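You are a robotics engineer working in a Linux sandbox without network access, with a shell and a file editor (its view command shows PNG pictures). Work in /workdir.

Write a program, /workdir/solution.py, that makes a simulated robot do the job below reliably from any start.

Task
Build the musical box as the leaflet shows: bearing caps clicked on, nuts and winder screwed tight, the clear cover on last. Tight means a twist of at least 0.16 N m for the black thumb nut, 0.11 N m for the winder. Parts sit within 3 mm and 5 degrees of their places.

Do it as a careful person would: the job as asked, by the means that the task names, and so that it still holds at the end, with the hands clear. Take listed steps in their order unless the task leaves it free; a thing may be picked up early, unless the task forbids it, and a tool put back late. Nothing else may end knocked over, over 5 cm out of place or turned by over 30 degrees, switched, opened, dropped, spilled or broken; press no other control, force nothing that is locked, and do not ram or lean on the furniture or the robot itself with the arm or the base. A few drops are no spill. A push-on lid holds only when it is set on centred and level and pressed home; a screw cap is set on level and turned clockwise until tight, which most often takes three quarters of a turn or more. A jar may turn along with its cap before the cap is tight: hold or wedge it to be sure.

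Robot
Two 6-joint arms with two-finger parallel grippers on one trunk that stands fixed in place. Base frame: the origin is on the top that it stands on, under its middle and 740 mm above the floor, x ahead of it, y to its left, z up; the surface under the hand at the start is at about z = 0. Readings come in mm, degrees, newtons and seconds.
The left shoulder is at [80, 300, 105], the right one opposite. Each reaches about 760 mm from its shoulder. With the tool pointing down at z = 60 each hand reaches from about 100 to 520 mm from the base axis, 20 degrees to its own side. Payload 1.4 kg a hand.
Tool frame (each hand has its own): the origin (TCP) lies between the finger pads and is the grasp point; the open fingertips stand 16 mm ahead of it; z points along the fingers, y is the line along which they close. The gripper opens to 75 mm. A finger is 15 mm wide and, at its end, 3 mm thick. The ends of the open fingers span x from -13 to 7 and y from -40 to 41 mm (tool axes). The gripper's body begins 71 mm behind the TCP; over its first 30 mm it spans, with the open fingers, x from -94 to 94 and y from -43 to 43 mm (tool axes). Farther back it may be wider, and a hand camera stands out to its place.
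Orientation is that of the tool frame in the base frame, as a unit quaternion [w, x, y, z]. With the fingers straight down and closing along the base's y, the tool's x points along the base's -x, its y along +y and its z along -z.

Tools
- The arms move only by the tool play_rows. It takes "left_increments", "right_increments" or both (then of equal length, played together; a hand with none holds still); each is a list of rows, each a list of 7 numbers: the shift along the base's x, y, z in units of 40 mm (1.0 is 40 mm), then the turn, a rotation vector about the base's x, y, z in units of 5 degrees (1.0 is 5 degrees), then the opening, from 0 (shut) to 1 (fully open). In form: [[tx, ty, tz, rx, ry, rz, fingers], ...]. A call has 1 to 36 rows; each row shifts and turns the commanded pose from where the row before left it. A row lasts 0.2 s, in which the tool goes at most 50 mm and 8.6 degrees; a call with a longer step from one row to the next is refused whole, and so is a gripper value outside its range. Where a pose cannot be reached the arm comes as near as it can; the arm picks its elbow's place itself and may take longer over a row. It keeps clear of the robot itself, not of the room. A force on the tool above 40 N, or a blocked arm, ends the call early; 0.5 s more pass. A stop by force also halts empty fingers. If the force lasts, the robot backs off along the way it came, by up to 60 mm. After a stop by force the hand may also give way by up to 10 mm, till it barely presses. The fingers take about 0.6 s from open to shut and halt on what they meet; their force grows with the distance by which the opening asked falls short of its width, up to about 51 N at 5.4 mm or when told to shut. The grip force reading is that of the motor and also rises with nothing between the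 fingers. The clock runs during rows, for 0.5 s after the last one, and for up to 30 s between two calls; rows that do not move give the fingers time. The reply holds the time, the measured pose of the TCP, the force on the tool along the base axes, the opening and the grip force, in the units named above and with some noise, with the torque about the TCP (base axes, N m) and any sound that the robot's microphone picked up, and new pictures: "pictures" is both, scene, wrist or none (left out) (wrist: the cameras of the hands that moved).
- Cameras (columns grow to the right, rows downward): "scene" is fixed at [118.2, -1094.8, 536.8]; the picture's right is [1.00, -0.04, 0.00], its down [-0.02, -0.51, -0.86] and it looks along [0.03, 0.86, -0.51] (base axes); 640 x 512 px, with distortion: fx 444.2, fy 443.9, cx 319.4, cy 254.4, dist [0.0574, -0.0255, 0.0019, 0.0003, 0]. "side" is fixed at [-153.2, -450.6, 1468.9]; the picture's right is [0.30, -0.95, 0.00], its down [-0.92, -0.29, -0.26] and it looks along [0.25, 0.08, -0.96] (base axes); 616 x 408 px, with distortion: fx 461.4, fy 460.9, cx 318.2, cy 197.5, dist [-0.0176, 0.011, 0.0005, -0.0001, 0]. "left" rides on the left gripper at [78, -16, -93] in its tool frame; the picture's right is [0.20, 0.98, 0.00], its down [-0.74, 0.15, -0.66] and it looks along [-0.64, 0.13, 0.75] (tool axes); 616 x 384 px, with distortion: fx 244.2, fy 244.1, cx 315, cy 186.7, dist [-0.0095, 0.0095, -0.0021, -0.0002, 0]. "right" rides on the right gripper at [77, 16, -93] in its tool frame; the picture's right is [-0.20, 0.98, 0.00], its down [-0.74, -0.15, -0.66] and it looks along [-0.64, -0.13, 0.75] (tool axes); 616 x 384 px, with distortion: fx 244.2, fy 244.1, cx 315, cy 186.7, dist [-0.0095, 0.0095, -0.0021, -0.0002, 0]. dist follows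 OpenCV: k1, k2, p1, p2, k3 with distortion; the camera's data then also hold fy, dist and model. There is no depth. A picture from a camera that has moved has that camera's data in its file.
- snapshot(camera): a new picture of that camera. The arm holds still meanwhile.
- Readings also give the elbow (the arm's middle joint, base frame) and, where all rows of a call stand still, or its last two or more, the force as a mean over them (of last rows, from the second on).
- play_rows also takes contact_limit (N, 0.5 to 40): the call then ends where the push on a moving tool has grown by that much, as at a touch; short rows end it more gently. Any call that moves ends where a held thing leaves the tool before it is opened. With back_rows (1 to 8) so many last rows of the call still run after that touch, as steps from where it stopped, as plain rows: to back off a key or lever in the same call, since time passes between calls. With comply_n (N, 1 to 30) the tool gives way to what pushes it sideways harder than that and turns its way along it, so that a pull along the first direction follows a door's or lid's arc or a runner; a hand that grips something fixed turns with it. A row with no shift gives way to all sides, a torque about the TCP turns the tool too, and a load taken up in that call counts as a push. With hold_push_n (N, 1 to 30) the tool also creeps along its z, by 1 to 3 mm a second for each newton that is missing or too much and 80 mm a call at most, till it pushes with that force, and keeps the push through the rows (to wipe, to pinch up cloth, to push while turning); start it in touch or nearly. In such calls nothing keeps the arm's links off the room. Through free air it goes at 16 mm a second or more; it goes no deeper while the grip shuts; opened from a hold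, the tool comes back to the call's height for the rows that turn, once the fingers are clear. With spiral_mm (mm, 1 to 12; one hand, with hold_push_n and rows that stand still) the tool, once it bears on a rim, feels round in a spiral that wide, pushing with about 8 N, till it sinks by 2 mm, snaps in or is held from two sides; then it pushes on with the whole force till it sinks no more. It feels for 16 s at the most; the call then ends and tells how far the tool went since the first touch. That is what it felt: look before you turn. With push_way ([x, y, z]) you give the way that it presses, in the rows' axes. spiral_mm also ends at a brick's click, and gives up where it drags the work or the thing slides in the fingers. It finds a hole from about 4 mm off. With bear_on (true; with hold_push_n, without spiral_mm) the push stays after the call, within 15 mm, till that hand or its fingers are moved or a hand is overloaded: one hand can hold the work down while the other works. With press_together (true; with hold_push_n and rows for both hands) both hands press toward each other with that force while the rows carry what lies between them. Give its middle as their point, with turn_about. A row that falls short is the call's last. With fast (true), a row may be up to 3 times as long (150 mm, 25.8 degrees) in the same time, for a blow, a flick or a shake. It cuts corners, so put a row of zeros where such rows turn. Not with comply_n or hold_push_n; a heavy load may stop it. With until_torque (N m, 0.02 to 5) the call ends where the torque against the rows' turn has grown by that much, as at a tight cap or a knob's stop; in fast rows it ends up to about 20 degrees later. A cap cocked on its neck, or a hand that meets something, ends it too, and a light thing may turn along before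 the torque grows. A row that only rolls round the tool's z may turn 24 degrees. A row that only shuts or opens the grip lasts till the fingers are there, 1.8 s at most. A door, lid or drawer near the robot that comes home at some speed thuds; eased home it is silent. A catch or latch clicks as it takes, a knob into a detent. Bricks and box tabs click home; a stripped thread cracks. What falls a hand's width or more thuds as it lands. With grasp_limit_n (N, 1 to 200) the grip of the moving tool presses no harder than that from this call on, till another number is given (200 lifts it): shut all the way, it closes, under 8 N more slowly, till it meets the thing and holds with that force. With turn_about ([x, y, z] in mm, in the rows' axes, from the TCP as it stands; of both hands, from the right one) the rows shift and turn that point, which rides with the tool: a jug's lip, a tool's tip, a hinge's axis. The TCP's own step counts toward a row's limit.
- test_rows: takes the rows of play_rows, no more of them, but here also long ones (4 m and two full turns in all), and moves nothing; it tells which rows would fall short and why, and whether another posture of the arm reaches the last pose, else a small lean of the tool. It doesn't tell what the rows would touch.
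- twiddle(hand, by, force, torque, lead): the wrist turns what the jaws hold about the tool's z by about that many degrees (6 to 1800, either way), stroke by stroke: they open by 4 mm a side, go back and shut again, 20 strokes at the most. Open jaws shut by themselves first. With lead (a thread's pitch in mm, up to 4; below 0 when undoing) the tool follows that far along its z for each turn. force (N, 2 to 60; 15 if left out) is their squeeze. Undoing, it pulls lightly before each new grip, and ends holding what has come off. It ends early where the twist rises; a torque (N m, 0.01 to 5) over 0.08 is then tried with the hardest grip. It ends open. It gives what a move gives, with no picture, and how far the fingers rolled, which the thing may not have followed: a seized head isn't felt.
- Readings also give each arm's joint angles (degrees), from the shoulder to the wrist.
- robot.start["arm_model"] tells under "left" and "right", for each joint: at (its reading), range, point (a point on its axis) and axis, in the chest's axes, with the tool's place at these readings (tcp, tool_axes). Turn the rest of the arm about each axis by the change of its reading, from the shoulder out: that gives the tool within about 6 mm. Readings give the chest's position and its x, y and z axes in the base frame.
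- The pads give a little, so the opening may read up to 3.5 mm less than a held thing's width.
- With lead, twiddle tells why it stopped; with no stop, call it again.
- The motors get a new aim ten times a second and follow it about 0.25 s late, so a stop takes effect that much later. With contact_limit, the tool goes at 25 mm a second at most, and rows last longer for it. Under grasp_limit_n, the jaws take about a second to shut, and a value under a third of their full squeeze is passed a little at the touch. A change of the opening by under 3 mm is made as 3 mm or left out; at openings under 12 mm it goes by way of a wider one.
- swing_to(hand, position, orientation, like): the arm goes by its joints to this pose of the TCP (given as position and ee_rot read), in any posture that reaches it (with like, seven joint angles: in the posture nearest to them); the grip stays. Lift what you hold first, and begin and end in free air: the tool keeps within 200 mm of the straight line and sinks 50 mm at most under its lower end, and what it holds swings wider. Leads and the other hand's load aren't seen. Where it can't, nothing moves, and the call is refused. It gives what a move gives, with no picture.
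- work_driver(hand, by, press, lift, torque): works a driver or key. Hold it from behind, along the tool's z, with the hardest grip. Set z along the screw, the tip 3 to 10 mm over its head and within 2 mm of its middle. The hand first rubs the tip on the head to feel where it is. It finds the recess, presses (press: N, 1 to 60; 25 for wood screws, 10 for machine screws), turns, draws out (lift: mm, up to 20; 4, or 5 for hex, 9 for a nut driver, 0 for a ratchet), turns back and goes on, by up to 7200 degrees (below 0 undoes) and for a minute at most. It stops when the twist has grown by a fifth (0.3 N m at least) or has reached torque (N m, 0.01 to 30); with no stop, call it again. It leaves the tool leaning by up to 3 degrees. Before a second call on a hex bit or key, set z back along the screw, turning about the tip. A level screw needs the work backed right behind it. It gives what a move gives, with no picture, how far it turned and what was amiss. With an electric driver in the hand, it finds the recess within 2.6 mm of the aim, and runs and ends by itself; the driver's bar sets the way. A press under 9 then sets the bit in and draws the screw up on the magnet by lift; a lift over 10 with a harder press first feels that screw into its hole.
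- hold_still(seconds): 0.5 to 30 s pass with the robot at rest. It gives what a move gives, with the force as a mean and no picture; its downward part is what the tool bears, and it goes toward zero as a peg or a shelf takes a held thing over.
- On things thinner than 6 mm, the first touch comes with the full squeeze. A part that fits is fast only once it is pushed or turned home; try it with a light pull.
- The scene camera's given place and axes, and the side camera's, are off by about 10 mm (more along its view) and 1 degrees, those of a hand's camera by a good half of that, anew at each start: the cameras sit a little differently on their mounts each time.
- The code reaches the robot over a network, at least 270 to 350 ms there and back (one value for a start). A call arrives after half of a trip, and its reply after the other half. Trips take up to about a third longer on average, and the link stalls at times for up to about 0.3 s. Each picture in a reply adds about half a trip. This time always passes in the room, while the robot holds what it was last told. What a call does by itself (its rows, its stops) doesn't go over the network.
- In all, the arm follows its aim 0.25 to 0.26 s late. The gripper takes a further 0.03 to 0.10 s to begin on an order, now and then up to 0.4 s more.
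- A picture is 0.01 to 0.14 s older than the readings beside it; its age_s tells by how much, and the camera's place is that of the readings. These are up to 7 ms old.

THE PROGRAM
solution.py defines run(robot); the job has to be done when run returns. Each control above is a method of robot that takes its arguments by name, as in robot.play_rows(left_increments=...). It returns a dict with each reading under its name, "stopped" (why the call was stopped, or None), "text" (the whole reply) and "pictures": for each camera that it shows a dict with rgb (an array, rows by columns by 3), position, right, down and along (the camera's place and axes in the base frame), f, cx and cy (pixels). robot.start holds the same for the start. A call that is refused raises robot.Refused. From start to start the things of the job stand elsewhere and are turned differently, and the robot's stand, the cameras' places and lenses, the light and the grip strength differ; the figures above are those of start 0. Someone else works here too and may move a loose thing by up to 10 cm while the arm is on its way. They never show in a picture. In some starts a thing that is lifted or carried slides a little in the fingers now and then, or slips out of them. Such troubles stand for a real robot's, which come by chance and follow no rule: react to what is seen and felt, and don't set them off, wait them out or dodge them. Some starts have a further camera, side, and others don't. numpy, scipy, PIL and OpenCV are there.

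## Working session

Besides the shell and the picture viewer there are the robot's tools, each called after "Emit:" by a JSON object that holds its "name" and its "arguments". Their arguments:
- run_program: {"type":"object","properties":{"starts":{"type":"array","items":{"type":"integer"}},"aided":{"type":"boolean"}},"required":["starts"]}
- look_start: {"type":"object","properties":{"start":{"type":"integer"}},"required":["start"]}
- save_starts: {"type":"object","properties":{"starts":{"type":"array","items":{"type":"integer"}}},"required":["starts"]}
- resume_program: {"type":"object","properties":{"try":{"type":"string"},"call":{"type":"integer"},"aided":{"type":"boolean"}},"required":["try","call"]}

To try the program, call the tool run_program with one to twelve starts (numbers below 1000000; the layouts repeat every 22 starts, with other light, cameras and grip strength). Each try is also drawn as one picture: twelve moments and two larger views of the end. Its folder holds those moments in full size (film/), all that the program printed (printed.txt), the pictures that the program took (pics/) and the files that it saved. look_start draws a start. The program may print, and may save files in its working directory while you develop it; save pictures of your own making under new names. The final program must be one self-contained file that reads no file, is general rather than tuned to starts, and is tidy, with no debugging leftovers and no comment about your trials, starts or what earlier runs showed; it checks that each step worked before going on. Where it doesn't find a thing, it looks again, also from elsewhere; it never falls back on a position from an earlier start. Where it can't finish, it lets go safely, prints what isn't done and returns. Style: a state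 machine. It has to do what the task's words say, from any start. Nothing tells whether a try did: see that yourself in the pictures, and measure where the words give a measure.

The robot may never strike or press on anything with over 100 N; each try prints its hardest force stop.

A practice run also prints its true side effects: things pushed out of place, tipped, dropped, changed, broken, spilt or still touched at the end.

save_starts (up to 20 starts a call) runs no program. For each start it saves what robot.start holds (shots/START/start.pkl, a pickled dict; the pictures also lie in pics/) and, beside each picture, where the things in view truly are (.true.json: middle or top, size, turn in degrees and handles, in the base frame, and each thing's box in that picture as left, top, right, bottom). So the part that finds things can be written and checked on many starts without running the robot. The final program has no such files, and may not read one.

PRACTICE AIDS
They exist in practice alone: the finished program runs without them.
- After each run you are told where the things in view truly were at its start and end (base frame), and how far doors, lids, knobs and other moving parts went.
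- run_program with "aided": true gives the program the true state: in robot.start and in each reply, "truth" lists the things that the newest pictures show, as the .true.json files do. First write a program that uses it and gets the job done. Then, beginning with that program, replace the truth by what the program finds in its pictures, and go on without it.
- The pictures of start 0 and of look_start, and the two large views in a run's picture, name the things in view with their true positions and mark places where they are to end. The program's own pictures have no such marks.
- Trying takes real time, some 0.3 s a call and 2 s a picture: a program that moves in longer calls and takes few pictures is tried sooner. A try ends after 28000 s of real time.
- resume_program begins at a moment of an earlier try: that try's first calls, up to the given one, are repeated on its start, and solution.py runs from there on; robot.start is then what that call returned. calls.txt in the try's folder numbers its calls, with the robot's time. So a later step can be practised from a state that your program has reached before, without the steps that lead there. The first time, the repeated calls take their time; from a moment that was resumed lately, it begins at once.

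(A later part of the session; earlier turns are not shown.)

```bash
cd /workdir && cat src/d_vision.py src/e_belief.py
```

```text
# ---------------------------------------------------------------- pictures

COLOURS = ["table", "black", "steel", "white", "brass", "walnut", "blue", "red", "copper", "pine", "wire"]


def ramp(value, low, high):
    return np.clip((value - low) / (high - low), 0, 1)


def channel_of(colour):
    return 8 + COLOURS.index(colour)


class Picture:
    """One picture of a hand's camera, with its edge and colour maps."""

    def __init__(self, data, arm):
        self.arm, self.joints, self.gap, self.load = arm, arm.joints, arm.gap, arm.load
        self.rgb = np.asarray(data["rgb"])
        self.height, self.width = self.rgb.shape[:2]
        self.K = np.array([[data["f"], 0, data["cx"]], [0, data.get("fy", data["f"]), data["cy"]], [0, 0, 1]], float)
        self.dist = np.array(data.get("dist", np.zeros(5)), float)
        smooth = cv2.GaussianBlur(np.float32(self.rgb / 255) ** 0.75 * 255, (0, 0), 0.7)
        self.gx = cv2.Scharr(smooth, cv2.CV_32F, 1, 0) / 32
        self.gy = cv2.Scharr(smooth, cv2.CV_32F, 0, 1) / 32
        self.grain = 0.5 + 2.0 * float(np.percentile(np.linalg.norm(self.gx[::4, ::4], axis=2), 30))
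        self.pyramid = [np.float16(np.concatenate([self.edge_maps(), self.colour_maps()], -1))]
        self.colour = self.pyramid[0][..., 8:]

    def colour_maps(self):
        """How much each pixel looks like each material; the green table sets the white balance."""
        log = np.log(cv2.GaussianBlur(np.float32(self.rgb), (0, 0), 0.8) + 8)
        red, blue = log[..., 0] - log[..., 1], log[..., 2] - log[..., 1]
        green = (red < -0.09) & (red > -0.4) & (blue < 0) & (blue > -0.3) & (log[..., 1] > 3.7)
        r0, b0, l0 = (float(np.median(v[green])) for v in (red, blue, log[..., 1])) if green.mean() > 0.02 else (-0.2, -0.11, 4.7)
        red, blue, light = red - r0, blue - b0, log[..., 1] - l0
        thing = np.maximum(ramp(red / -r0, 0.3, 0.65), ramp(np.abs(blue), 0.15, 0.25))
        grey = thing * ramp(-red, -0.38, -0.3) * ramp(blue, -0.12, -0.02) * ramp(-blue, -0.35, -0.25)
        warm = ramp(red, 0.12, 0.22)
        maps = {"table": (1 - thing) * ramp(light, -1.3, -0.9),
                "black": grey * ramp(-light, 0.3, 0.55),
                "steel": grey * ramp(light, -0.75, -0.45),
                "white": grey * ramp(light, 0.2, 0.42),
                "brass": warm * ramp(-blue - 1.2 * (red - 0.2), 0.08, 0.22),
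                "walnut": ramp(red, 0.32, 0.45) * ramp(blue + 0.7 * red, -0.05, 0.08),
                "blue": ramp(blue, 0.25, 0.4),
                "red": ramp(red + blue, 0.35, 0.6) * ramp(red, 0.65, 0.85),
                "copper": ramp(red, 0.5, 0.62) * ramp(-blue, 0.15, 0.3),
                "pine": warm * ramp(-blue, 0.03, 0.1) * ramp(blue, -0.6, -0.42) * ramp(-red, -0.58, -0.48)}
        broad = cv2.morphologyEx(cv2.blur(maps["brass"], (3, 3)), cv2.MORPH_OPEN, np.ones((15, 15), np.uint8))
        maps["wire"] = np.maximum(0, maps["brass"] - 1.5 * cv2.dilate(broad, np.ones((7, 7), np.uint8)))
        return np.stack([maps[name] for name in COLOURS], -1)

    def edge_maps(self):
        """Edges by their direction, in 8 channels."""
        xx, yy, xy = (np.einsum("ijk,ijk->ij", a, b) for a, b in ((self.gx, self.gx), (self.gy, self.gy), (self.gx, self.gy)))
        total = xx + yy + 1e-6
        strength = total / (total + (3 * self.grain) ** 2)
        c, s = (xx - yy) / total, 2 * xy / total
        along = [np.maximum(0, c * math.cos(k * math.pi / 4) + s * math.sin(k * math.pi / 4)) for k in range(8)]
        edges = np.stack([strength * a * a * a for a in along], -1)
        return cv2.GaussianBlur(edges - cv2.blur(edges, (21, 21)), (0, 0), 0.8)

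    def read(self, uv, channel, level=0):
        """The edge and colour maps at some pixels, blurred over 2 ** level pixels."""
        while len(self.pyramid) <= level:
            self.pyramid.append(np.float16(cv2.pyrDown(np.float32(self.pyramid[-1]))))
        maps, at = self.pyramid[level], np.rint(uv / 2 ** level).astype(int)
        return np.float32(maps[np.clip(at[..., 1], 0, len(maps) - 1), np.clip(at[..., 0], 0, maps.shape[1] - 1), channel])

    def silhouette(self, shape, T):
        """For each pixel, the number of the solid that shows there, counted from 1; the shape is at T in the camera's frame."""
        image = np.zeros((self.height, self.width), np.uint8)
        for k in np.argsort([-np.linalg.norm(apply(T, solid.mean(0))) for solid in shape.solids]):
            points = apply(T, np.vstack([shape.solids[k], shape.points[shape.owner == k]]))
            if (points[:, 2] > 5).sum() > 2:
                cv2.fillConvexPoly(image, cv2.convexHull(np.int32(self.pixels(points[points[:, 2] > 5]) * 8)), int(k + 1), shift=3)
        return image

    def pixels(self, points):
        """Where points in the camera's frame show."""
        depth = np.maximum(points[..., 2], 1.0)
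        x, y = np.clip(points[..., 0] / depth, -2, 2), np.clip(points[..., 1] / depth, -2, 2)
        k1, k2, p1, p2, k3 = self.dist
        r = x * x + y * y
        gain = 1 + r * (k1 + r * (k2 + r * k3))
        return np.stack([self.K[0, 0] * (x * gain + 2 * p1 * x * y + p2 * (r + 2 * x * x)) + self.K[0, 2],
                         self.K[1, 1] * (y * gain + p1 * (r + 2 * y * y) + 2 * p2 * x * y) + self.K[1, 2]], -1)

    def rays(self, uv):
        flat_rays = cv2.undistortPoints(np.asarray(uv, float).reshape(-1, 1, 2), self.K, self.dist).reshape(-1, 2)
        return np.c_[flat_rays, np.ones(len(flat_rays))]

    def inside(self, uv, border=4):
        return (uv.min(-1) > border) & (uv[..., 0] < self.width - 1 - border) & (uv[..., 1] < self.height - 1 - border)

    def edges_near(self, uv, normals, reach):
        """Places (pixels along the normals) and strengths of the edges near some points."""
        t = np.arange(-reach - 2, reach + 2.01)
        at = np.float32(uv[:, None] + t[None, :, None] * normals[:, None])
        gx, gy = (cv2.remap(g, at[..., 0], at[..., 1], cv2.INTER_LINEAR) for g in (self.gx, self.gy))
        nx, ny = normals[:, 0, None, None], normals[:, 1, None, None]
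        g = np.linalg.norm(gx * nx + gy * ny, axis=2)
        across = np.linalg.norm(gy * nx - gx * ny, axis=2)[:, 1:-1]
        a, b, c = g[:, :-2], g[:, 1:-1], g[:, 2:]
        peak = (b > a) & (b >= c) & (b > self.grain) & (across < 0.7 * b + 0.5 * self.grain)
        place = t[1:-1] + 0.5 * (a - c) / np.minimum(a - 2 * b + c, -1e-6)
        strength = b * b / (b * b + (2.5 * self.grain) ** 2) * np.minimum(b / 8, 1) ** 0.5
        return np.where(peak, place, 0), np.where(peak, strength, 0)


class Outline:
    """The edge points of a shape that a picture shows, with the shape at T in the camera's frame.

    others are the (shape, pose in the camera's frame) pairs that may stand in the way."""

    def __init__(self, picture, shape, T, others, most=2000):
        index, outer = shape.edges_from(inv(T)[:3, 3])
        whole = shape.weights[index].sum()
        skip = 1 + len(index) // most
        index, outer = index[::skip], outer[::skip]
        P = apply(T, shape.points[index])
        keep = (P[:, 2] > 15) & picture.inside(picture.pixels(P))
        for blocker, place, slack in [(shape, T, 0.2)] + [(s, p, -1.0) for s, p in others]:
            centre = apply(place, blocker.centre)
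            along = P @ centre / (P * P).sum(1)
            near = keep & (np.linalg.norm(P * np.clip(along, 0, 1)[:, None] - centre, axis=1) < blocker.radius + 2)
            if near.any():
                back = inv(place)
                keep[near] = ~blocker.hides(apply(back, P[near]), back[:3, 3], slack)
        self.index, self.outer, P = index[keep], outer[keep], P[keep]
        self.points, self.colours = shape.points[self.index], shape.colours[shape.owner[self.index]]
        self.uv = picture.pixels(P)
        self.slope = np.stack([(picture.pixels(P + 0.01 * axis) - self.uv) / 0.01 for axis in T[:3, :3].T], -1)
        tangent = np.einsum("nij,nj->ni", self.slope, shape.tangents[self.index])
        scale = np.linalg.norm(tangent, axis=1) + 1e-9
        self.normals = tangent[:, ::-1] * (-1, 1) / scale[:, None]
        outward = np.einsum("nij,nj->ni", self.slope, shape.normals[0][self.index] + shape.normals[1][self.index])
        self.normals *= np.where((outward * self.normals).sum(1) < 0, -1, 1)[:, None]
        self.weights = shape.weights[self.index] * np.minimum(1, scale / 1.5) * np.where(self.outer, 1, 0.6)
        self.share = skip * shape.weights[self.index].sum() / max(whole, 1e-9)

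    def jacobian(self):
        """Pixels that each point moves along its normal for a twist of the shape."""
        g = np.einsum("ni,nij->nj", self.normals, self.slope)
        return np.c_[g, np.cross(self.points, g) * math.pi / 180]


def search(picture, shape, T, spread, others):
    """The twist within spread (a covariance) at which the shape's edges and colours fit best."""
    random = np.random.default_rng(0)
    best, cloud, stiffness = np.zeros(6), spread, np.linalg.inv(spread + 1e-4 * np.eye(6))
    for _ in range(9):
        seen = Outline(picture, shape, T @ twist(best), others, 400)
        if len(seen.index) < 8:
            break
        A = seen.jacobian()
        wobble = math.sqrt(np.mean(((A @ cloud) * A).sum(1)))
        if wobble < 0.9:
            break
        level = int(np.clip(math.log2(wobble / 1.6), 0, 4))
        values, vectors = np.linalg.eigh(cloud)
        tries = best + random.standard_normal((500, 6)) * np.sqrt(np.maximum(values, 0)) @ vectors.T
        P = np.einsum("kij,nj->kni", T[:3, :3] @ spin(tries[:, 3:]), seen.points) + apply(T, tries[:, :3])[:, None]
        uv = picture.pixels(P)
        direction = np.rint(np.arctan2(seen.normals[:, 1], seen.normals[:, 0]) / (math.pi / 8)).astype(int) % 8
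        channel = np.array([channel_of(c) if c else 0 for c in seen.colours])
        reach = seen.normals * max(2.0, 1.5 * 2 ** level)
        contrast = (picture.read(uv - reach, channel, level) - picture.read(uv + reach, channel, level)) * (seen.outer & (channel > 0))
        score = (picture.read(uv, direction, level) * 1.5 ** level + 0.6 * contrast) @ seen.weights / seen.weights.sum()
        score -= 0.003 * ((tries @ stiffness) * tries).sum(1)
        top = tries[np.argsort(-score)[:30]]
        rank = 1 / np.arange(2, 32)
        best = rank @ top / rank.sum()
        cloud = 0.8 * np.cov(top.T) + 0.15 * cloud
    return best


class Fit:
    """A shape's pose settled on a picture's edges, beginning at T @ twist(begin).

    spread is the covariance about T that was known before."""

    def __init__(self, picture, shape, T, spread, others, begin=np.zeros(6)):
        stiffness = np.linalg.inv(spread + 1e-4 * np.eye(6))
        self.move, self.support, self.share, self.surprise = np.array(begin, float), 0.0, 0.0, 0.0
        self.information, self.pull = np.zeros((6, 6)), np.zeros(6)
        for reach, blur in ((4, 1.8), (3, 1.1), (2, 0.7)):
            self.T = T @ twist(self.move)
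            seen = Outline(picture, shape, self.T, others)
            if len(seen.index) < 8:
                return
            A = np.c_[seen.jacobian(), seen.outer]
            places, strengths = picture.edges_near(seen.uv, seen.normals, reach)
            step = np.zeros(7)
            for _ in range(4):
                vote = strengths * np.exp(-0.5 * ((places - (A @ step)[:, None]) / blur) ** 2)
                votes = vote.sum(1)
                found = votes / (votes + 0.15)
                weighted = A.T * (seen.weights * found / (0.5 + blur * blur))
                H, g = weighted @ A, weighted @ ((vote * places).sum(1) / (votes + 1e-9))
                H[6, 6] += 1 / 0.25 ** 2
                prior = np.zeros((7, 7))
                prior[:6, :6] = stiffness
                step = np.linalg.solve(H + prior, g - np.r_[stiffness @ self.move, 0])
            self.information = H[:6, :6] - np.outer(H[:6, 6], H[6, :6]) / H[6, 6]
            self.pull = g[:6] - H[:6, 6] * g[6] / H[6, 6] + self.information @ self.move
            self.move = self.move + step[:6]
        self.T, self.share = T @ twist(self.move), seen.share
        self.support = float(seen.weights @ found / seen.weights.sum())
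        self.surprise = math.sqrt(self.move @ stiffness @ self.move)


def likeness(picture, shape, T, others):
    """How far the shape at T covers its own colours, how far these end at its outline, and how much table shows round it."""
    own = picture.silhouette(shape, T)
    hidden, away = np.zeros(own.shape, bool), np.linalg.norm(apply(T, shape.centre))
    for blocker, place in others:
        towards = apply(place, blocker.corners)
        if np.linalg.norm(towards, axis=1).min() < away + shape.radius and blocker is not BASE:
            cover = picture.silhouette(blocker, place) > 0
            hidden |= cover & ((own == 0) | blocker.hides(apply(inv(place) @ T, [shape.centre]), inv(place)[:3, 3], -3.0)[0]
                               | (np.linalg.norm(towards.mean(0)) < away))
    near, far = (cv2.dilate(np.uint8(own > 0), np.ones((size, size), np.uint8)) > 0 for size in (3, 11))
    channels = np.array([0] + [COLOURS.index(c) if c else 0 for c in shape.colours])
    rows, columns = np.nonzero((channels[own] > 0) & ~hidden)
    ring = np.float32(picture.colour[far & ~near & ~hidden])
    if len(rows) < 10 or len(ring) < 10:
        return 0.0, 0.0, 0.0
    inside = np.float32(picture.colour[rows, columns, channels[own[rows, columns]]]).mean()
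    return float(inside), 1 - float(ring[:, np.unique(channels[channels > 0])].max(1).mean()), float(ring[:, 0].mean())


# ---------------------------------------------------------------- what is believed: a Kalman filter over the arms' errors and the things' poses

def variance(*sigmas):
    return np.diag(np.square(np.array(sigmas, float)))


class Body:
    """A thing with its pose: in the base frame, or in the tool's frame while an arm holds it.

    slot and scale are where the filter keeps the pose's error, and how much larger than its model the thing looks."""

    def __init__(self, name, shape, slot, scale):
        self.name, self.shape, self.slot, self.scale = name, shape, slot, scale
        self.T, self.holder, self.seat = None, None, None

    def own(self, spread):
        """A spread along the base's axes, or about the pads of the arm that holds the body, in the body's own frame."""
        turned = adjoint(inv(self.T) @ shift(*(PAD if self.holder else self.T[:3, 3])))
        return turned @ spread @ turned.T


class Belief:
    """Each arm has errors of its joints' zeros, a sag, errors of its camera's mount and of its own stand,
    and a rest that holds near one posture only."""

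    JOINTS, MOUNT, LOCAL, STAND = slice(0, 9), slice(9, 15), slice(15, 21), slice(21, 27)
    ARM_SPREAD = variance(0.8, 1.0, 1.2, 2.5, 2.0, 3.0, 0.5, 0.5, 0.5, 7, 5, 7, 0.4, 0.4, 0.4,
                          0.6, 0.6, 0.6, 0.2, 0.2, 0.2, 9, 5, 5, 0.7, 0.8, 0.1)

    def __init__(self):
        self.x, self.P = np.zeros(0), np.zeros((0, 0))
        self.bodies, self.base = [], None

    def allot(self, spread):
        slot = slice(len(self.x), len(self.x) + len(spread))
        self.x, self.P = np.pad(self.x, (0, len(spread))), np.pad(self.P, (0, len(spread)))
        self.P[slot, slot] = spread
        return slot

    def add(self, name, shape):
        self.bodies.append(Body(name, shape, self.allot(np.zeros((6, 6))), self.allot(variance(0.25 / shape.radius))))
        return self.bodies[-1]

    def put(self, body, T, spread, holder=None):
        """Forgets what was known of a body's pose."""
        body.T, body.holder, body.seat = T, holder, None
        self.P[body.slot], self.P[:, body.slot] = 0, 0
        self.loosen(body, spread)

    def loosen(self, body, spread):
        self.P[body.slot, body.slot] += body.own(spread)

    def part(self, arm, which):
        return slice(arm.slot.start + which.start, arm.slot.start + which.stop)

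    @staticmethod
    def joint_errors(q):
        """How each joint's error follows from the zeros and the sag in the posture q."""
        frames = links(q, 1)
        out = about(2, q[0])[:, 0]
        ahead = [(apply(frames[-1], (-30, 0, -100)) - frames[i][:3, 3]) @ out for i in (1, 2, 3)]
        return np.c_[np.eye(6), np.pad(np.diag(ahead) / 400, ((1, 2), (0, 0)))]

    def true_joints(self, arm, q):
        return q + self.joint_errors(q) @ self.x[arm.slot][self.JOINTS]

    def stand(self, arm):
        return arm.foot @ twist(self.x[arm.slot][self.STAND]) @ inv(arm.foot)

    def tool(self, arm, q):
        """Where the tool truly is when the joints read q."""
        return self.stand(arm) @ links(self.true_joints(arm, q), arm.side)[-1] @ twist(self.x[arm.slot][self.LOCAL])

    def reading_for(self, arm, T):
        """The joint readings at which the tool truly is at T."""
        true = joints_for(inv(self.stand(arm)) @ T @ inv(twist(self.x[arm.slot][self.LOCAL])), arm.side)
        q = true
        for _ in range(2):
            q = q + true - self.true_joints(arm, q)
        return q

    def rough_readings(self, arm, T):
        """The same for an array of poses, to half a degree."""
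        return joints_for(inv(self.stand(arm)) @ T, arm.side) - self.x[arm.slot][:6]

    def mount(self, arm):
        return twist(self.x[arm.slot][self.MOUNT]) @ arm.mount

    def camera(self, picture):
        return self.tool(picture.arm, picture.joints) @ self.mount(picture.arm)

    def where(self, body):
        if body.seat is not None:
            return self.base.T @ body.seat
        return body.T if body.holder is None else self.tool(body.holder, body.holder.joints) @ body.T

    def travel(self, arm, q):
        """The arm is now in the posture q: the farther it went, the less of the local error holds."""
        kept = math.exp(-np.abs((q - arm.believed_at) * (1, 1, 1, 0.7, 0.7, 0.4)).max() / 30)
        local = self.part(arm, self.LOCAL)
        self.x[local] *= kept
        self.P[local] *= kept
        self.P[:, local] *= kept
        self.P[local, local] += (1 - kept * kept) * self.ARM_SPREAD[self.LOCAL, self.LOCAL]
        arm.believed_at = q

    def drift(self, arm, q, T):
        """How the errors of an arm in the posture q move a frame T that is thought to ride with its tool."""
        H = np.zeros((6, len(self.x)))
        frames = links(self.true_joints(arm, q), arm.side)
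        axes = np.array([f[:3, a] * s for f, a, s in zip(frames, (2, 1, 1, 1, 0, 2), (arm.side, 1, 1, 1, -arm.side, -arm.side))])
        screws = np.c_[np.cross([f[:3, 3] for f in frames[:6]], axes) * math.pi / 180, axes].T
        H[:, self.part(arm, self.STAND)] = adjoint(inv(T) @ arm.foot)
        H[:, self.part(arm, self.JOINTS)] = adjoint(inv(T) @ self.stand(arm)) @ screws @ self.joint_errors(q)
        H[:, self.part(arm, self.LOCAL)] = adjoint(inv(T) @ self.tool(arm, q))
        return H

    def expect(self, picture, body):
        """A body's pose as the camera should see it, and how that depends on the state."""
        arm = picture.arm
        if body.holder is arm:
            in_tool, H = body.T, np.zeros((6, len(self.x)))
        else:
            T = self.where(body)
            in_tool, H = inv(self.tool(arm, picture.joints)) @ T, -self.drift(arm, picture.joints, T)
            if body.holder is not None:
                H += self.drift(body.holder, body.holder.joints, T)
        seen = inv(self.mount(arm)) @ in_tool
        ray = inv(seen)[:3, 3] - body.shape.centre
        H[:, self.part(arm, self.MOUNT)] = -adjoint(inv(in_tool))
        H[:, body.slot], H[:3, body.scale.start] = np.eye(6), ray
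        return seen @ shift(*ray * self.x[body.scale]), H

    def blockers(self, picture, but=None):
        """All that may hide something in the picture, placed in the camera's frame."""
        arm = picture.arm
        from_tool, from_world = inv(self.mount(arm)), inv(self.camera(picture))
        found = [(shape, from_tool @ T) for shape, T in gripper_blockers(picture.gap)]
        for body in self.bodies:
            if body is not but and body.T is not None:
                found.append((body.shape, from_tool @ body.T if body.holder is arm else from_world @ self.where(body)))
            if body.holder not in (None, arm):
                found += [(shape, from_world @ body.holder.tool @ T) for shape, T in gripper_blockers(body.holder.gap)]
        return found

    def unexplained(self, picture):
        """The pixels that show nothing known."""
        return np.max([picture.silhouette(*blocker) for blocker in self.blockers(picture)], 0) == 0

    def measure(self, picture, body, pinned=None, spread=None):
        """Fits a body to a picture near where it is expected.

        pinned tells to how many mm its line of sight is known; spread takes the place of what the filter knows."""
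        self.travel(picture.arm, picture.joints)
        T, H = self.expect(picture, body)
        spread = H @ self.P @ H.T if spread is None else body.own(spread)
        if pinned:
            across = np.linalg.svd([inv(T)[:3, 3] - body.shape.centre])[2][1:] @ adjoint(shift(*-body.shape.centre))[:3]
            spread -= spread @ across.T @ np.linalg.solve(across @ spread @ across.T + pinned ** 2 * np.eye(2), across @ spread)
        others = self.blockers(picture, body)
        fit = Fit(picture, body.shape, T, spread, others, search(picture, body.shape, T, spread, others))
        fit.H = H
        return fit

    def update(self, H, information, pull):
        PH = self.P @ H.T
        gain = PH @ np.linalg.inv(np.eye(len(H)) + information @ H @ PH)
        self.x += gain @ pull
        self.P -= gain @ information @ PH.T
        self.P = (self.P + self.P.T) / 2
        for body in self.bodies:
            if body.T is not None:
                body.T = body.T @ twist(self.x[body.slot])
            self.x[body.slot] = 0

    def learn(self, fit):
        """Takes a fit in, allowing for the models' own errors."""
        sight = inv(fit.T)[:3, 3]
        rough = variance(0.12, 0.12, 0.12, 0.08, 0.08, 0.08)
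        rough[:3, :3] += np.outer(sight, sight) * 0.003 ** 2
        soften = np.linalg.inv(np.eye(6) + fit.information @ rough)
        self.update(fit.H, soften @ fit.information, soften @ fit.pull)

    def feel(self, arm, point, height, sigma=0.35):
        """Takes in that a point of the tool, or of its load if it has one, touches something that high."""
        H = self.drift(arm, arm.joints, shift(*point))[2:3]
        if arm.load is not None:
            H[:, arm.load.slot] = adjoint(inv(shift(*point)) @ self.where(arm.load))[2]
        self.update(H, np.eye(1) / sigma ** 2, np.array([height - point[2]]) / sigma ** 2)

    def see_fingers(self, picture):
        """Finds how the camera sits on its mount from where the open fingers show."""
        lines = FingerLines(picture.gap)
        T, H = inv(self.mount(picture.arm)), np.zeros((6, len(self.x)))
        H[:, self.part(picture.arm, self.MOUNT)] = -np.eye(6)
        spread = H @ self.P @ H.T
        fits = [Fit(picture, lines, T, spread, (), search(picture, lines, T, spread * wider, ())) for wider in (1, 1.5, 2.5)]
        fit = max(fits, key=lambda f: f.support)
        fit.H = H
        if fit.support > 0.6:
            self.learn(fit)
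        return fit.support > 0.6
```

```bash
cd /workdir && cat src/f_arm.py src/g_plan.py
```

```text
# ---------------------------------------------------------------- the arms

ROW_MM, ROW_DEGREES, MOST_ROWS = 45.0, 8.0, 36


class Setback(Exception):
    """Something did not go as planned."""


def rows_needed(a, b, mm=ROW_MM):
    distance, angle = apart(a, b)
    return max(distance / mm, angle / ROW_DEGREES)


def between(a, b, share):
    return pose(spin(share * spin_of(b[:3, :3] @ a[:3, :3].T)) @ a[:3, :3], a[:3, 3] + share * (b[:3, 3] - a[:3, 3]))


class Arm:
    """One arm. Poses given to it are true ones; the belief turns them into readings.

    load is the body that it holds, grasp the grip with which it took that."""

    def __init__(self, name, robot, belief):
        self.name, self.robot, self.belief = name, robot, belief
        self.side = 1 if name == "right" else -1
        self.slot, self.foot = belief.allot(belief.ARM_SPREAD), mirrored(shift(*COLUMN[:2]), self.side)
        self.load, self.grasp, self.opening, self.believed_at = None, None, FULL_GAP, np.zeros(6)
        self.note(robot.start)
        camera = robot.start["pictures"][name]
        u, _, vt = np.linalg.svd(np.array([camera["right"], camera["down"], camera["along"]], float).T)
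        self.mount = inv(self.reading) @ pose(u @ vt, camera["position"])

    def note(self, reply):
        w, x, y, z = reply[self.name + "_ee_rot"]
        self.reading = pose(Rotation.from_quat([x, y, z, w]).as_matrix(), reply[self.name + "_position"])
        self.joints = joints_for(self.reading, self.side)
        if np.isnan(self.joints).any():
            self.joints = np.array(reply[self.name + "_joint angles"])[[0, 1, 3, 4, 5, 6]]
        self.gap, self.reply = reply[self.name + "_finger_gap"], reply
        self.belief.travel(self, self.joints)

    @property
    def tool(self):
        return self.belief.tool(self, self.joints)

    def holds(self, width):
        return max(2.0, width - 5.5) < self.gap < width + 4.5

    def reading_at(self, q):
        return links(q, self.side)[-1]

    def reading_for(self, T):
        q = self.belief.reading_for(self, T)
        if leeway(q) < 0.5:
            raise Setback("the arm does not reach there")
        return self.reading_at(q)

    def play(self, readings=(), rest=1, look=False, origin=None, then=None, **options):
        """Goes through the readings, a row each, stays for some rows, and then may set another opening.

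        The rows count from the origin, or else from where the tool is. Returns why it was stopped, if it was."""
        way = [self.reading if origin is None else origin, *readings]
        rows = [[*(b[:3, 3] - a[:3, 3]) / 40, *spin_of(b[:3, :3] @ a[:3, :3].T) / 5] for a, b in zip(way, way[1:])] + [[0] * 6] * rest
        rows = [[*map(float, row), self.opening / FULL_GAP] for row in rows] + ([] if then is None else [[0.0] * 6 + [then / FULL_GAP]])
        while rows:
            count = math.ceil(len(rows) / math.ceil(len(rows) / MOST_ROWS))
            if look and count == len(rows):
                options["pictures"] = "wrist"
            try:
                self.note(self.robot.play_rows(**{self.name + "_increments": rows[:count]}, **options))
            except self.robot.Refused as refusal:
                raise Setback(f"a move was refused: {refusal}") from refusal
            rows = rows[count:]
            if self.load is not None and self.opening == 0 and self.gap < max(2.0, self.grasp.width - 8):
                raise Setback("it slipped out of the fingers")
            if self.reply["stopped"]:
                return self.reply["stopped"]
            if "out of reach" in self.reply["text"] and (rows or max(apart(self.reading, way[-1])) > 2.5):
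                raise Setback("the arm fell short")
        self.opening = self.opening if then is None else then
        return None

    def follow(self, postures, **options):
        """Goes from posture to posture, by the joints."""
        corners = [self.joints, *postures]
        fine = np.vstack([np.linspace(a, b, 20, endpoint=False) for a, b in zip(corners, corners[1:])] + corners[-1:])
        poses = [self.reading_at(q) for q in fine]
        gone = np.cumsum([0] + [rows_needed(a, b) for a, b in zip(poses, poses[1:])])
        marks = np.linspace(0, gone[-1], math.ceil(gone[-1] + 1e-6) + 1)[1:]
        if self.play([self.reading_at([np.interp(mark, gone, joint) for joint in fine.T]) for mark in marks], **options):
            raise Setback("the arm was stopped on its way")

    def probe(self, T, step, **options):
        """Goes straight towards T, so many mm a row. Returns why it was stopped, if it was."""
        end = self.reading_for(T)
        count = math.ceil(rows_needed(self.reading, end, step) + 1e-6)
        return self.play([between(self.reading, end, (i + 1) / count) for i in range(count)], **options)

    def glide(self, T, step=15.0, **options):
        if self.probe(T, step, **options):
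            raise Setback("the arm was stopped on its way")

    def grip(self, opening, **options):
        self.opening = float(np.clip(opening, 0, FULL_GAP))
        self.play(**options)

    def picture(self):
        """The picture that came with the last reply, or else a new one."""
        if self.name not in (self.reply.get("pictures") or {}):
            self.play(look=True)
        return Picture(self.reply["pictures"][self.name], self)


# ---------------------------------------------------------------- keeping clear of things

HOVER = 30.0
GRIPPER_CORNERS = np.vstack([FINGER_END, FINGER_ROOT, PALM.corners, CAMERA.corners])
SILHOUETTE = np.unique(np.c_[GRIPPER_CORNERS, np.ones(len(GRIPPER_CORNERS))], axis=0)
POLE = Shape([("", rod(56, 0, 45)), ("", rod(43, 45, 75)), ("", np.vstack([rod(22, 75, 76, 15), rod(22, 699, 700, -229)]))], step=10)
PILLAR = Shape([("", rod(54, 0, 70)), ("", slab(38, 101, 0, 20))], step=10)
NEIGHBOURS = Shape([("", box(-95, 260, 200, 520, 0, 75))], step=10)


def polar(azimuth, reach, height, pitch=4.0):
    """The posture with the tool that far from the arm's column; azimuths count towards the other arm."""
    return joints_for(pose(facing(azimuth, pitch), (*(COLUMN[:2] + reach * about(2, azimuth)[:2, 0]), height)), 1)


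TUCKED, PARKED = polar(0, 210, 175), polar(-30, 200, 170)


def separation(shape, T, other, place, least=30.0):
    """About how far two placed shapes are apart, up to least; negative if they overlap."""
    if np.linalg.norm(apply(T, shape.centre) - apply(place, other.centre)) < shape.radius + other.radius + least:
        for a, b, relative in ((shape, other, inv(place) @ T), (other, shape, inv(T) @ place)):
            points, margin = apply(relative, a.probes), max(least, 0)
            points = points[((points > b.bounds[0] - margin) & (points < b.bounds[1] + margin)).all(1)]
            if len(points):
                least = min(least, float(b.distance(points).min()))
    return least


class Bulk:
    """The room that an arm takes up with its tool at T: solids for the hand and its load, balls for the links."""

    RADII = np.array([46, 40, 34, 34, 38] + [45] * 6 + [29] * 7 + [38], float)
    WRIST, UPPER_ARM = slice(0, 5), slice(11, 19)

    def __init__(self, arm, T, gap, load=None, q=None):
        self.arm, self.T = arm, T
        self.solids = [(FINGER_SHAPES[s], T @ shift(y=s * gap / 2), 0) for s in (1, -1)] + [(PALM, T, 2), (CAMERA, T, 2)]
        if load is not None:
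            self.solids.append((load.shape, T @ load.T, 0))
        frames = links(joints_for(T, arm.side) if q is None else q, arm.side)
        shoulder, elbow, bend, wrist = (frame[:3, 3] for frame in frames[1:5])
        self.centres = np.array([apply(frames[6], (-44, 0, -115)), wrist, *apply(frames[4], [(-55, 0, 0), (55, 0, 0)]), (wrist + bend) / 2,
                                 *np.linspace(bend, elbow, 6), *np.linspace(elbow, shoulder, 9)[1:-1], apply(frames[0], (13, 0, 0))])

    def height(self):
        return min(lowest(T, shape.corners)[2] for shape, T, _ in self.solids)

    def from_shape(self, shape, place, least):
        if lowest(-place, shape.corners)[2] < least + 3 - (self.centres[:11, 2] - self.RADII[:11]).min():
            least = min(least, float((shape.distance(apply(inv(place), self.centres[:11])) - self.RADII[:11]).min()) - 3)
        for solid, T, margin in self.solids:
            least = separation(solid, T, shape, place, least + margin) - margin
        return least

    def from_balls(self, centres, radii, links_):
        least = (np.linalg.norm(self.centres[links_, None] - centres, axis=2) - self.RADII[links_, None] - radii).min()
        return min(least, *[(shape.distance(apply(inv(T), centres)) - radii).min() for shape, T, _ in self.solids])

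    def clearance(self, obstacles, other=None, least=25.0):
        """The room that is left to the obstacles, to the arm's own upper part and to the other arm, up to least."""
        least = min(least, self.from_balls(self.centres[self.UPPER_ARM], self.RADII[self.UPPER_ARM], self.WRIST))
        if other is not None:
            least = min(least, self.from_balls(other.centres, self.RADII, slice(None)) - 5)
            obstacles = obstacles + [(shape, T) for shape, T, _ in other.solids]
        for shape, place in obstacles:
            least = self.from_shape(shape, place, least)
        return least


def joint_distance(a, b):
    return np.abs((b - a) * (1, 1, 1, 0.6, 0.6, 0.3)).max()


class Room:
    """What the arms have to keep clear of, and ways around it. mishaps are tool poses at which something went wrong."""

    def __init__(self, belief, arms, table):
        self.belief, self.arms, self.table, self.mishaps = belief, arms, table, []
        self.fixtures = [(POLE, np.eye(4))] + [(PILLAR, arm.foot) for arm in arms]

    def other(self, arm):
        return self.arms[self.arms[0] is arm]

    def obstacles(self, but=None):
        return self.fixtures + [(body.shape, self.belief.where(body)) for body in self.belief.bodies
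                                if body.T is not None and body.holder is None and body is not but]

    def freedom(self, arm, tools):
        return leeway(self.belief.rough_readings(arm, tools))

    def bulk(self, arm, q):
        return Bulk(arm, self.belief.tool(arm, q), max(arm.gap, arm.opening), arm.load, q)

    def way(self, arm, goal):
        """Postures that lead to the goal (joint readings) in free air."""
        obstacles, other = self.obstacles(), self.bulk(self.other(arm), self.other(arm).joints)

        def room_at(q):
            bulk = self.bulk(arm, q)
            return min(bulk.height() - 20, bulk.clearance(obstacles, other))

        def detours(q):
            reach = max(200.0, np.linalg.norm(arm.reading_at(q)[:2, 3] - arm.foot[:2, 3]))
            up = [q - (0, math.degrees(height / reach), 0, 0, 0, 0) for height in (40, 100)]
            tucked = np.r_[q[0], TUCKED[1:5], q[5]]
            return [[], up[:1], up[1:], [tucked], [up[0], tucked]]

        def length(corners):
            return sum(joint_distance(a, b) + 3 for a, b in zip(corners, corners[1:]))

        def tightest(a, b):
            key = (*a, *b)
            if key not in legs:
                legs[key] = 99.0 if leeway(b) > 0.5 else -99.0
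                for q in np.linspace(a, b, 3 + int(joint_distance(a, b) / 2.5)):
                    wanted = min(18.0, *[room - 1 + joint_distance(q, end) for end, room in ends])
                    legs[key] = min(legs[key], room_at(q) - wanted)
                    if legs[key] < -8:
                        break
            return legs[key]

        legs, ends = {}, [(q, room_at(q)) for q in (arm.joints, goal)]
        outs, backs, random = detours(arm.joints), detours(goal), np.random.default_rng(0)
        ways = sorted(([arm.joints, *out, *back[::-1], goal] for out in outs for back in backs), key=length)
        for _ in range(40):
            via = polar((arm.joints[0] + goal[0]) / 2 + random.uniform(-40, 40), random.uniform(200, 340), random.uniform(150, 260), 20)
            ways.append([arm.joints, *outs[random.integers(3)], np.r_[via[:5], random.uniform(-100, 100)], *backs[random.integers(3)], goal])
        rated = []
        for corners in ways:
            rated.append(99.0)
            for a, b in zip(corners, corners[1:]):
                rated[-1] = min(rated[-1], tightest(a, b)) if rated[-1] > -8 else rated[-1]
            if rated[-1] >= 0 or (len(rated) >= 25 and max(rated) > -4):
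                break
        if max(rated) < -8:
            raise Setback("no free way for the arm")
        return ways[int(np.argmax(rated))][1:]

    def viewpoint(self, arm, point, distance, roll):
        """A free pose of the tool from which the camera sees a point well, with the wrist's roll near the given one; or None."""
        tools = np.array([pose(facing(yaw, pitch), point) @ shift(20, 0, -distance) for yaw in range(0, 360, 10) for pitch in (5, 15, 25, 35)])
        q = self.belief.rough_readings(arm, tools)
        costs = np.where(leeway(q) > 8, np.abs(q[:, 5] - roll) / 20 + 15 * (1 + tools[:, 2, 2]), np.inf)
        obstacles = self.obstacles()
        return next((tools[i] for i in np.argsort(costs)[:30]
                     if costs[i] < np.inf and Bulk(arm, tools[i], FULL_GAP).clearance(obstacles) > 12), None)

    def stroke(self, body, axis):
        """The arm and grip that can roll farthest round a part on an upright axis, and between which yaws."""
        obstacles, best = self.obstacles(body), (0, None)
        for grip in (grip for grip in KINDS[body.name].grips if grip.fitting):
            tools = np.array([axis @ turn(2, yaw) @ grip.tool for yaw in range(0, 360, 5)])
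            for arm in self.arms:
                free = np.minimum(self.freedom(arm, tools), self.freedom(arm, raised(tools, HOVER)) + 4) > 8
                if free.sum() - 8 * grip.cost > best[0]:
                    free = [ok and Bulk(arm, T, grip.opening).clearance(obstacles, least=3) > 2 for ok, T in zip(free, tools)] * 2
                    count, first = max((free[i:].index(False), i) for i in range(len(tools)))
                    if count - 8 * grip.cost > best[0]:
                        best = (count - 8 * grip.cost, (arm, grip, 5 * first, 5 * (first + count - 1)))
        if best[1] is None:
            raise Setback("no hand can turn it")
        return best[1]


# ---------------------------------------------------------------- routes: which hand takes a part how, and where it sets it down

LEG_COST, MIDDLE, STAND_OFF = 12.0, (190, -40), 45.0


def leaning(shape, rest, lean):
    T = turn(0, lean) @ rest
    return raised(T, -lowest(T, shape.corners)[2]) if lean else rest


class Leg:
    """One pick and put: the part, turned by twin, is taken with the grip, let go at release and comes to lie at rest."""

    def __init__(self, arm, grip, twin, last=False, release=None, rest=None):
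        self.arm, self.grip, self.twin, self.last, self.release, self.rest = arm, grip, twin, last, release, rest


class Holds:
    """What it costs each arm to hold a part at each of some poses, with each grip, in each of the part's twin turns.

    What the hand would run into is only worked out for those holds that come into question."""

    def __init__(self, room, obstacles, twins, grips, poses, hovers, gaps):
        self.room, self.obstacles, self.gaps, self.checked = room, obstacles, gaps, set()
        self.tools = np.array(poses)[:, None, None] @ (np.array(twins) @ np.array([grip.tool for grip in grips])[:, None])
        self.costs = np.full((2, *self.tools.shape[:3]), np.inf)
        usable = self.tools[..., 2, 2] < -0.4
        usable[usable] = (self.tools[usable][:, 2] @ SILHOUETTE.T).min(1) > -0.6
        low, high = self.tools[usable], self.tools[usable]
        high[:, 2, 3] += np.broadcast_to(np.reshape(hovers, (-1, 1, 1)), usable.shape)[usable]
        for arm, costs in zip(room.arms, self.costs):
            free = np.minimum(room.freedom(arm, low), room.freedom(arm, high) + 2)
            costs[usable] = np.where(free > 6, 30 / np.maximum(free, 1) + 6 * (1 + low[:, 2, 2]), np.inf)

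    def confirm(self, a, m, g, least):
        """Looks closely at the cheapest twin turns of a hold. Tells if its cost stands."""
        arm, costs = self.room.arms[a], self.costs[a, m, g]
        before = costs.min()
        while costs.min() < np.inf and (a, m, g, int(np.argmin(costs))) not in self.checked:
            s = int(np.argmin(costs))
            self.checked.add((a, m, g, s))
            T = self.tools[m, g, s]
            room = Bulk(arm, T, self.gaps[g]).clearance(self.obstacles, least=least + 4)
            mishaps = sum(who is arm and max(np.divide(apart(T, there), (20, 14))) < 1 for who, there in self.room.mishaps)
            costs[s] += np.inf if room < least else 1.5 * (least + 4 - room) + 8 * mishaps
        return costs.min() < before + 0.3


def picks(room, body, twins, grips):
    """The free ways to pick a body up where it lies, the cheapest first."""
    take = Holds(room, room.obstacles(body), twins, grips, [body.T], HOVER, [grip.opening for grip in grips])
    take.costs += np.array([grip.cost for grip in grips])[:, None]
    while take.costs.min() < np.inf:
        a, _, g, s = np.unravel_index(np.argmin(take.costs), take.costs.shape)
        if take.confirm(a, 0, g, 1.0) and np.argmin(take.costs[a, 0, g]) == s:
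            yield Leg(room.arms[a], grips[g], twins[s])
            take.costs[a, 0, g, s] = np.inf


def skewed(body, kind):
    """Slightly turned forms of the usual grips, for a part that lies in a tight spot."""
    grips = []
    for grip, twin in itertools.product(kind.grips, kind.twins):
        T = body.T @ twin @ grip.tool
        for yaw, pitch in itertools.product((-13, 0, 13), (-7, 0, 7)) if T[2, 2] < -0.4 else ():
            turned = pose(about(2, yaw) @ T[:3, :3] @ about(1, pitch), apply(T, PAD)) @ shift(*-PAD)
            turned = raised(turned, lowest(T, FINGER_END)[2] - lowest(turned, FINGER_END)[2])
            grips.append(Grip(inv(body.T) @ turned, grip.width, grip.cost + abs(yaw) / 3, False, grip.span))
    return grips


class Route:
    """The cheapest chain of picks and puts that takes a part to its seat, by way of free spots on the table if need be.

    A hand may fail to reach both ends, or to turn the part as far as it has to be turned."""

    def __init__(self, room, body, step):
        self.room, self.body, self.step, self.kind = room, body, step, KINDS[body.name]
        self.obstacles, self.here = room.obstacles(body), len(step.seats)
        seats = [room.belief.base.T @ seat for seat in step.seats]
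        self.stations = [(raised(seat, step.drop), seat) for seat in seats] + [(body.T, body.T)]
        if self.solve(2 * LEG_COST):
            return
        self.stations += self.relays()
        if self.solve():
            return
        if body.holder or not self.solve(odd=[leg.grip for leg in itertools.islice(picks(room, body, ROUND[:1], skewed(body, self.kind)), 6)]):
            raise Setback("no hand can take it there")

    def relays(self):
        """Poses at which the part may be let go on the table, each with the pose in which it comes to lie."""
        table, shape, found = self.room.table, self.kind.shape, []
        free = table.room(self.obstacles)
        spots = table.points[free.flat > 16]
        yaws = [0] if len(self.kind.twins) == len(ROUND) else range(0, 360, 20)
        corners = apply(self.kind.rests[0][0], shape.corners)
        footprint = np.linspace(corners.min(0), corners.max(0), 6)
        footprint = np.array([(x, y, 0) for x in footprint[:, 0] for y in footprint[:, 1]])
        margins = np.array([table.at(free, spots[:, None] + footprint @ about(2, yaw).T).min(1) for yaw in yaws]).T
        costs = np.linalg.norm(spots[:, :2] - MIDDLE, axis=1) - 4 * np.minimum(margins.max(1), 40)
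        costs[margins.max(1) < 10] = np.inf
        for _ in range(16):
            if costs.min(initial=np.inf) < np.inf:
                i = np.argmin(costs)
                costs[np.linalg.norm(spots - spots[i], axis=1) < 50] = np.inf
                found += [(flat(*spots[i, :2], 2.5, yaw) @ leaning(shape, rest, lean), flat(*spots[i], yaw) @ rest)
                          for rest, leans in self.kind.rests for lean in leans for yaw, margin in zip(yaws, margins[i]) if margin > 10]
        return found

    def solve(self, most=1e6, odd=()):
        """Looks for legs that cost no more than most. The odd grips serve for the first pick alone."""
        here, arms, twins, count, holder = self.here, self.room.arms, self.kind.twins, len(self.stations), self.body.holder
        usual, releases, rests = len(self.kind.grips), *zip(*self.stations)
        grips = [*self.kind.grips, *odd, *([Grip(inv(self.body.T), holder.grasp.width, 0, holder.grasp.fitting)] if holder else [])]
        hovers = np.where(np.arange(count) < here, self.step.entry + 15 - self.step.drop, HOVER)
        put = Holds(self.room, self.obstacles, twins, grips, releases, hovers, [grip.width + 5 for grip in grips])
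        take = Holds(self.room, self.obstacles, twins, grips, rests, HOVER, [grip.opening for grip in grips])
        take.costs += np.array([grip.cost for grip in grips])[:, None] + LEG_COST
        take.costs[:, here + 1:, usual:] = np.inf
        put.costs += np.array([angle_between(a[2, :3], b[2, :3]) / 5 for a, b in self.stations])[:, None, None]
        put.costs[:, :here, [not grip.fitting for grip in grips]] = put.costs[:, here] = np.inf
        for _ in range(600):
            takes, puts = take.costs.min(3), put.costs.min(3)
            to_go = np.where(np.arange(count) < here, 0, np.inf)
            for _ in range(4):
                holding = (puts + to_go[:, None]).min(1)
                to_go[here:] = (takes + holding[:, None]).min((0, 2))[here:]
            hold = (arms.index(holder), len(grips) - 1) if holder else None
            if (holding[hold] + LEG_COST if hold else to_go[here]) > most:
                return False
            m, sound, self.legs = here, True, []
            while m >= here and len(self.legs) < 5:
                a, g = hold or np.unravel_index(np.argmin(takes[:, m] + holding), holding.shape)
                end = int(np.argmin(puts[a, :, g] + to_go))
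                sound &= (bool(hold) or take.confirm(a, m, g, 1.0)) & put.confirm(a, end, g, 0.0 if end < here else 4.0)
                self.legs.append(Leg(arms[a], grips[g], twins[np.argmin(take.costs[a, m, g])], end < here,
                                     *(T @ twins[np.argmin(put.costs[a, end, g])] for T in self.stations[end])))
                m, hold = end, None
            if sound:
                return True
        return False


def meeting(room, giver, body, hold):
    """Where the giver, whose tool is at hold in the part's frame, can pass an upright grip of it to the other hand.

    Returns the part's pose and the taker's leg, or None."""
    taker, kind, random = room.other(giver), KINDS[body.name], np.random.default_rng(0)
    tools = np.tile(np.eye(4), (6000, 1, 1))
    angles = random.uniform((-20, -85, -180), (130, 0, 180), (len(tools), 3)) * (taker.side, 1, 1)
    tools[:, :3, :3] = Rotation.from_euler("ZYZ", angles, degrees=True).as_matrix() @ DOWN
    tools[:, :3, 3] = random.uniform((180, -90, 130), (340, 90, 260), (len(tools), 3))
    free = np.minimum(room.freedom(taker, tools), room.freedom(taker, tools @ shift(z=-STAND_OFF)))
    options, obstacles = [], room.obstacles(body)
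    for grip in kind.grips:
        for twin in kind.twins:
            given = tools @ inv(twin @ grip.tool) @ hold
            both = np.minimum(free, np.minimum(room.freedom(giver, given), room.freedom(giver, given @ shift(z=-STAND_OFF))))
            costs = np.where(both > 12, 60 / np.maximum(both, 1) + 3 * (tools @ taker.mount)[:, 2, 2] + tools[:, 2, 3] / 80, np.inf) + grip.cost
            options += [(costs[i], tools[i], given[i], grip, twin) for i in np.argsort(costs)[:25] if costs[i] < np.inf]
    for _, T, given, grip, twin in sorted(options, key=lambda option: option[0]):
        giving, taking = Bulk(giver, given, 18), Bulk(taker, T, grip.opening)
        if (min(giving.height(), taking.height()) > 50 and min(giving.clearance(obstacles), taking.clearance(obstacles)) > 20
                and min(taking.clearance([], giving), Bulk(taker, T, grip.width).clearance([], giving) + 2) > 2):
            return given @ inv(hold), Leg(taker, grip, twin)
    return None


def pick_to_pass(room, body):
    """The leg with which a lying winder is best picked up so that the other hand can take it over by its wings."""
    for leg in itertools.chain(picks(room, body, HALF, FALLEN_WINDER.grips), picks(room, body, HALF[:1], skewed(body, FALLEN_WINDER))):
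        if meeting(room, leg.arm, body, leg.twin @ leg.grip.tool):
            return leg
    raise Setback("no hand can pick it up")
```

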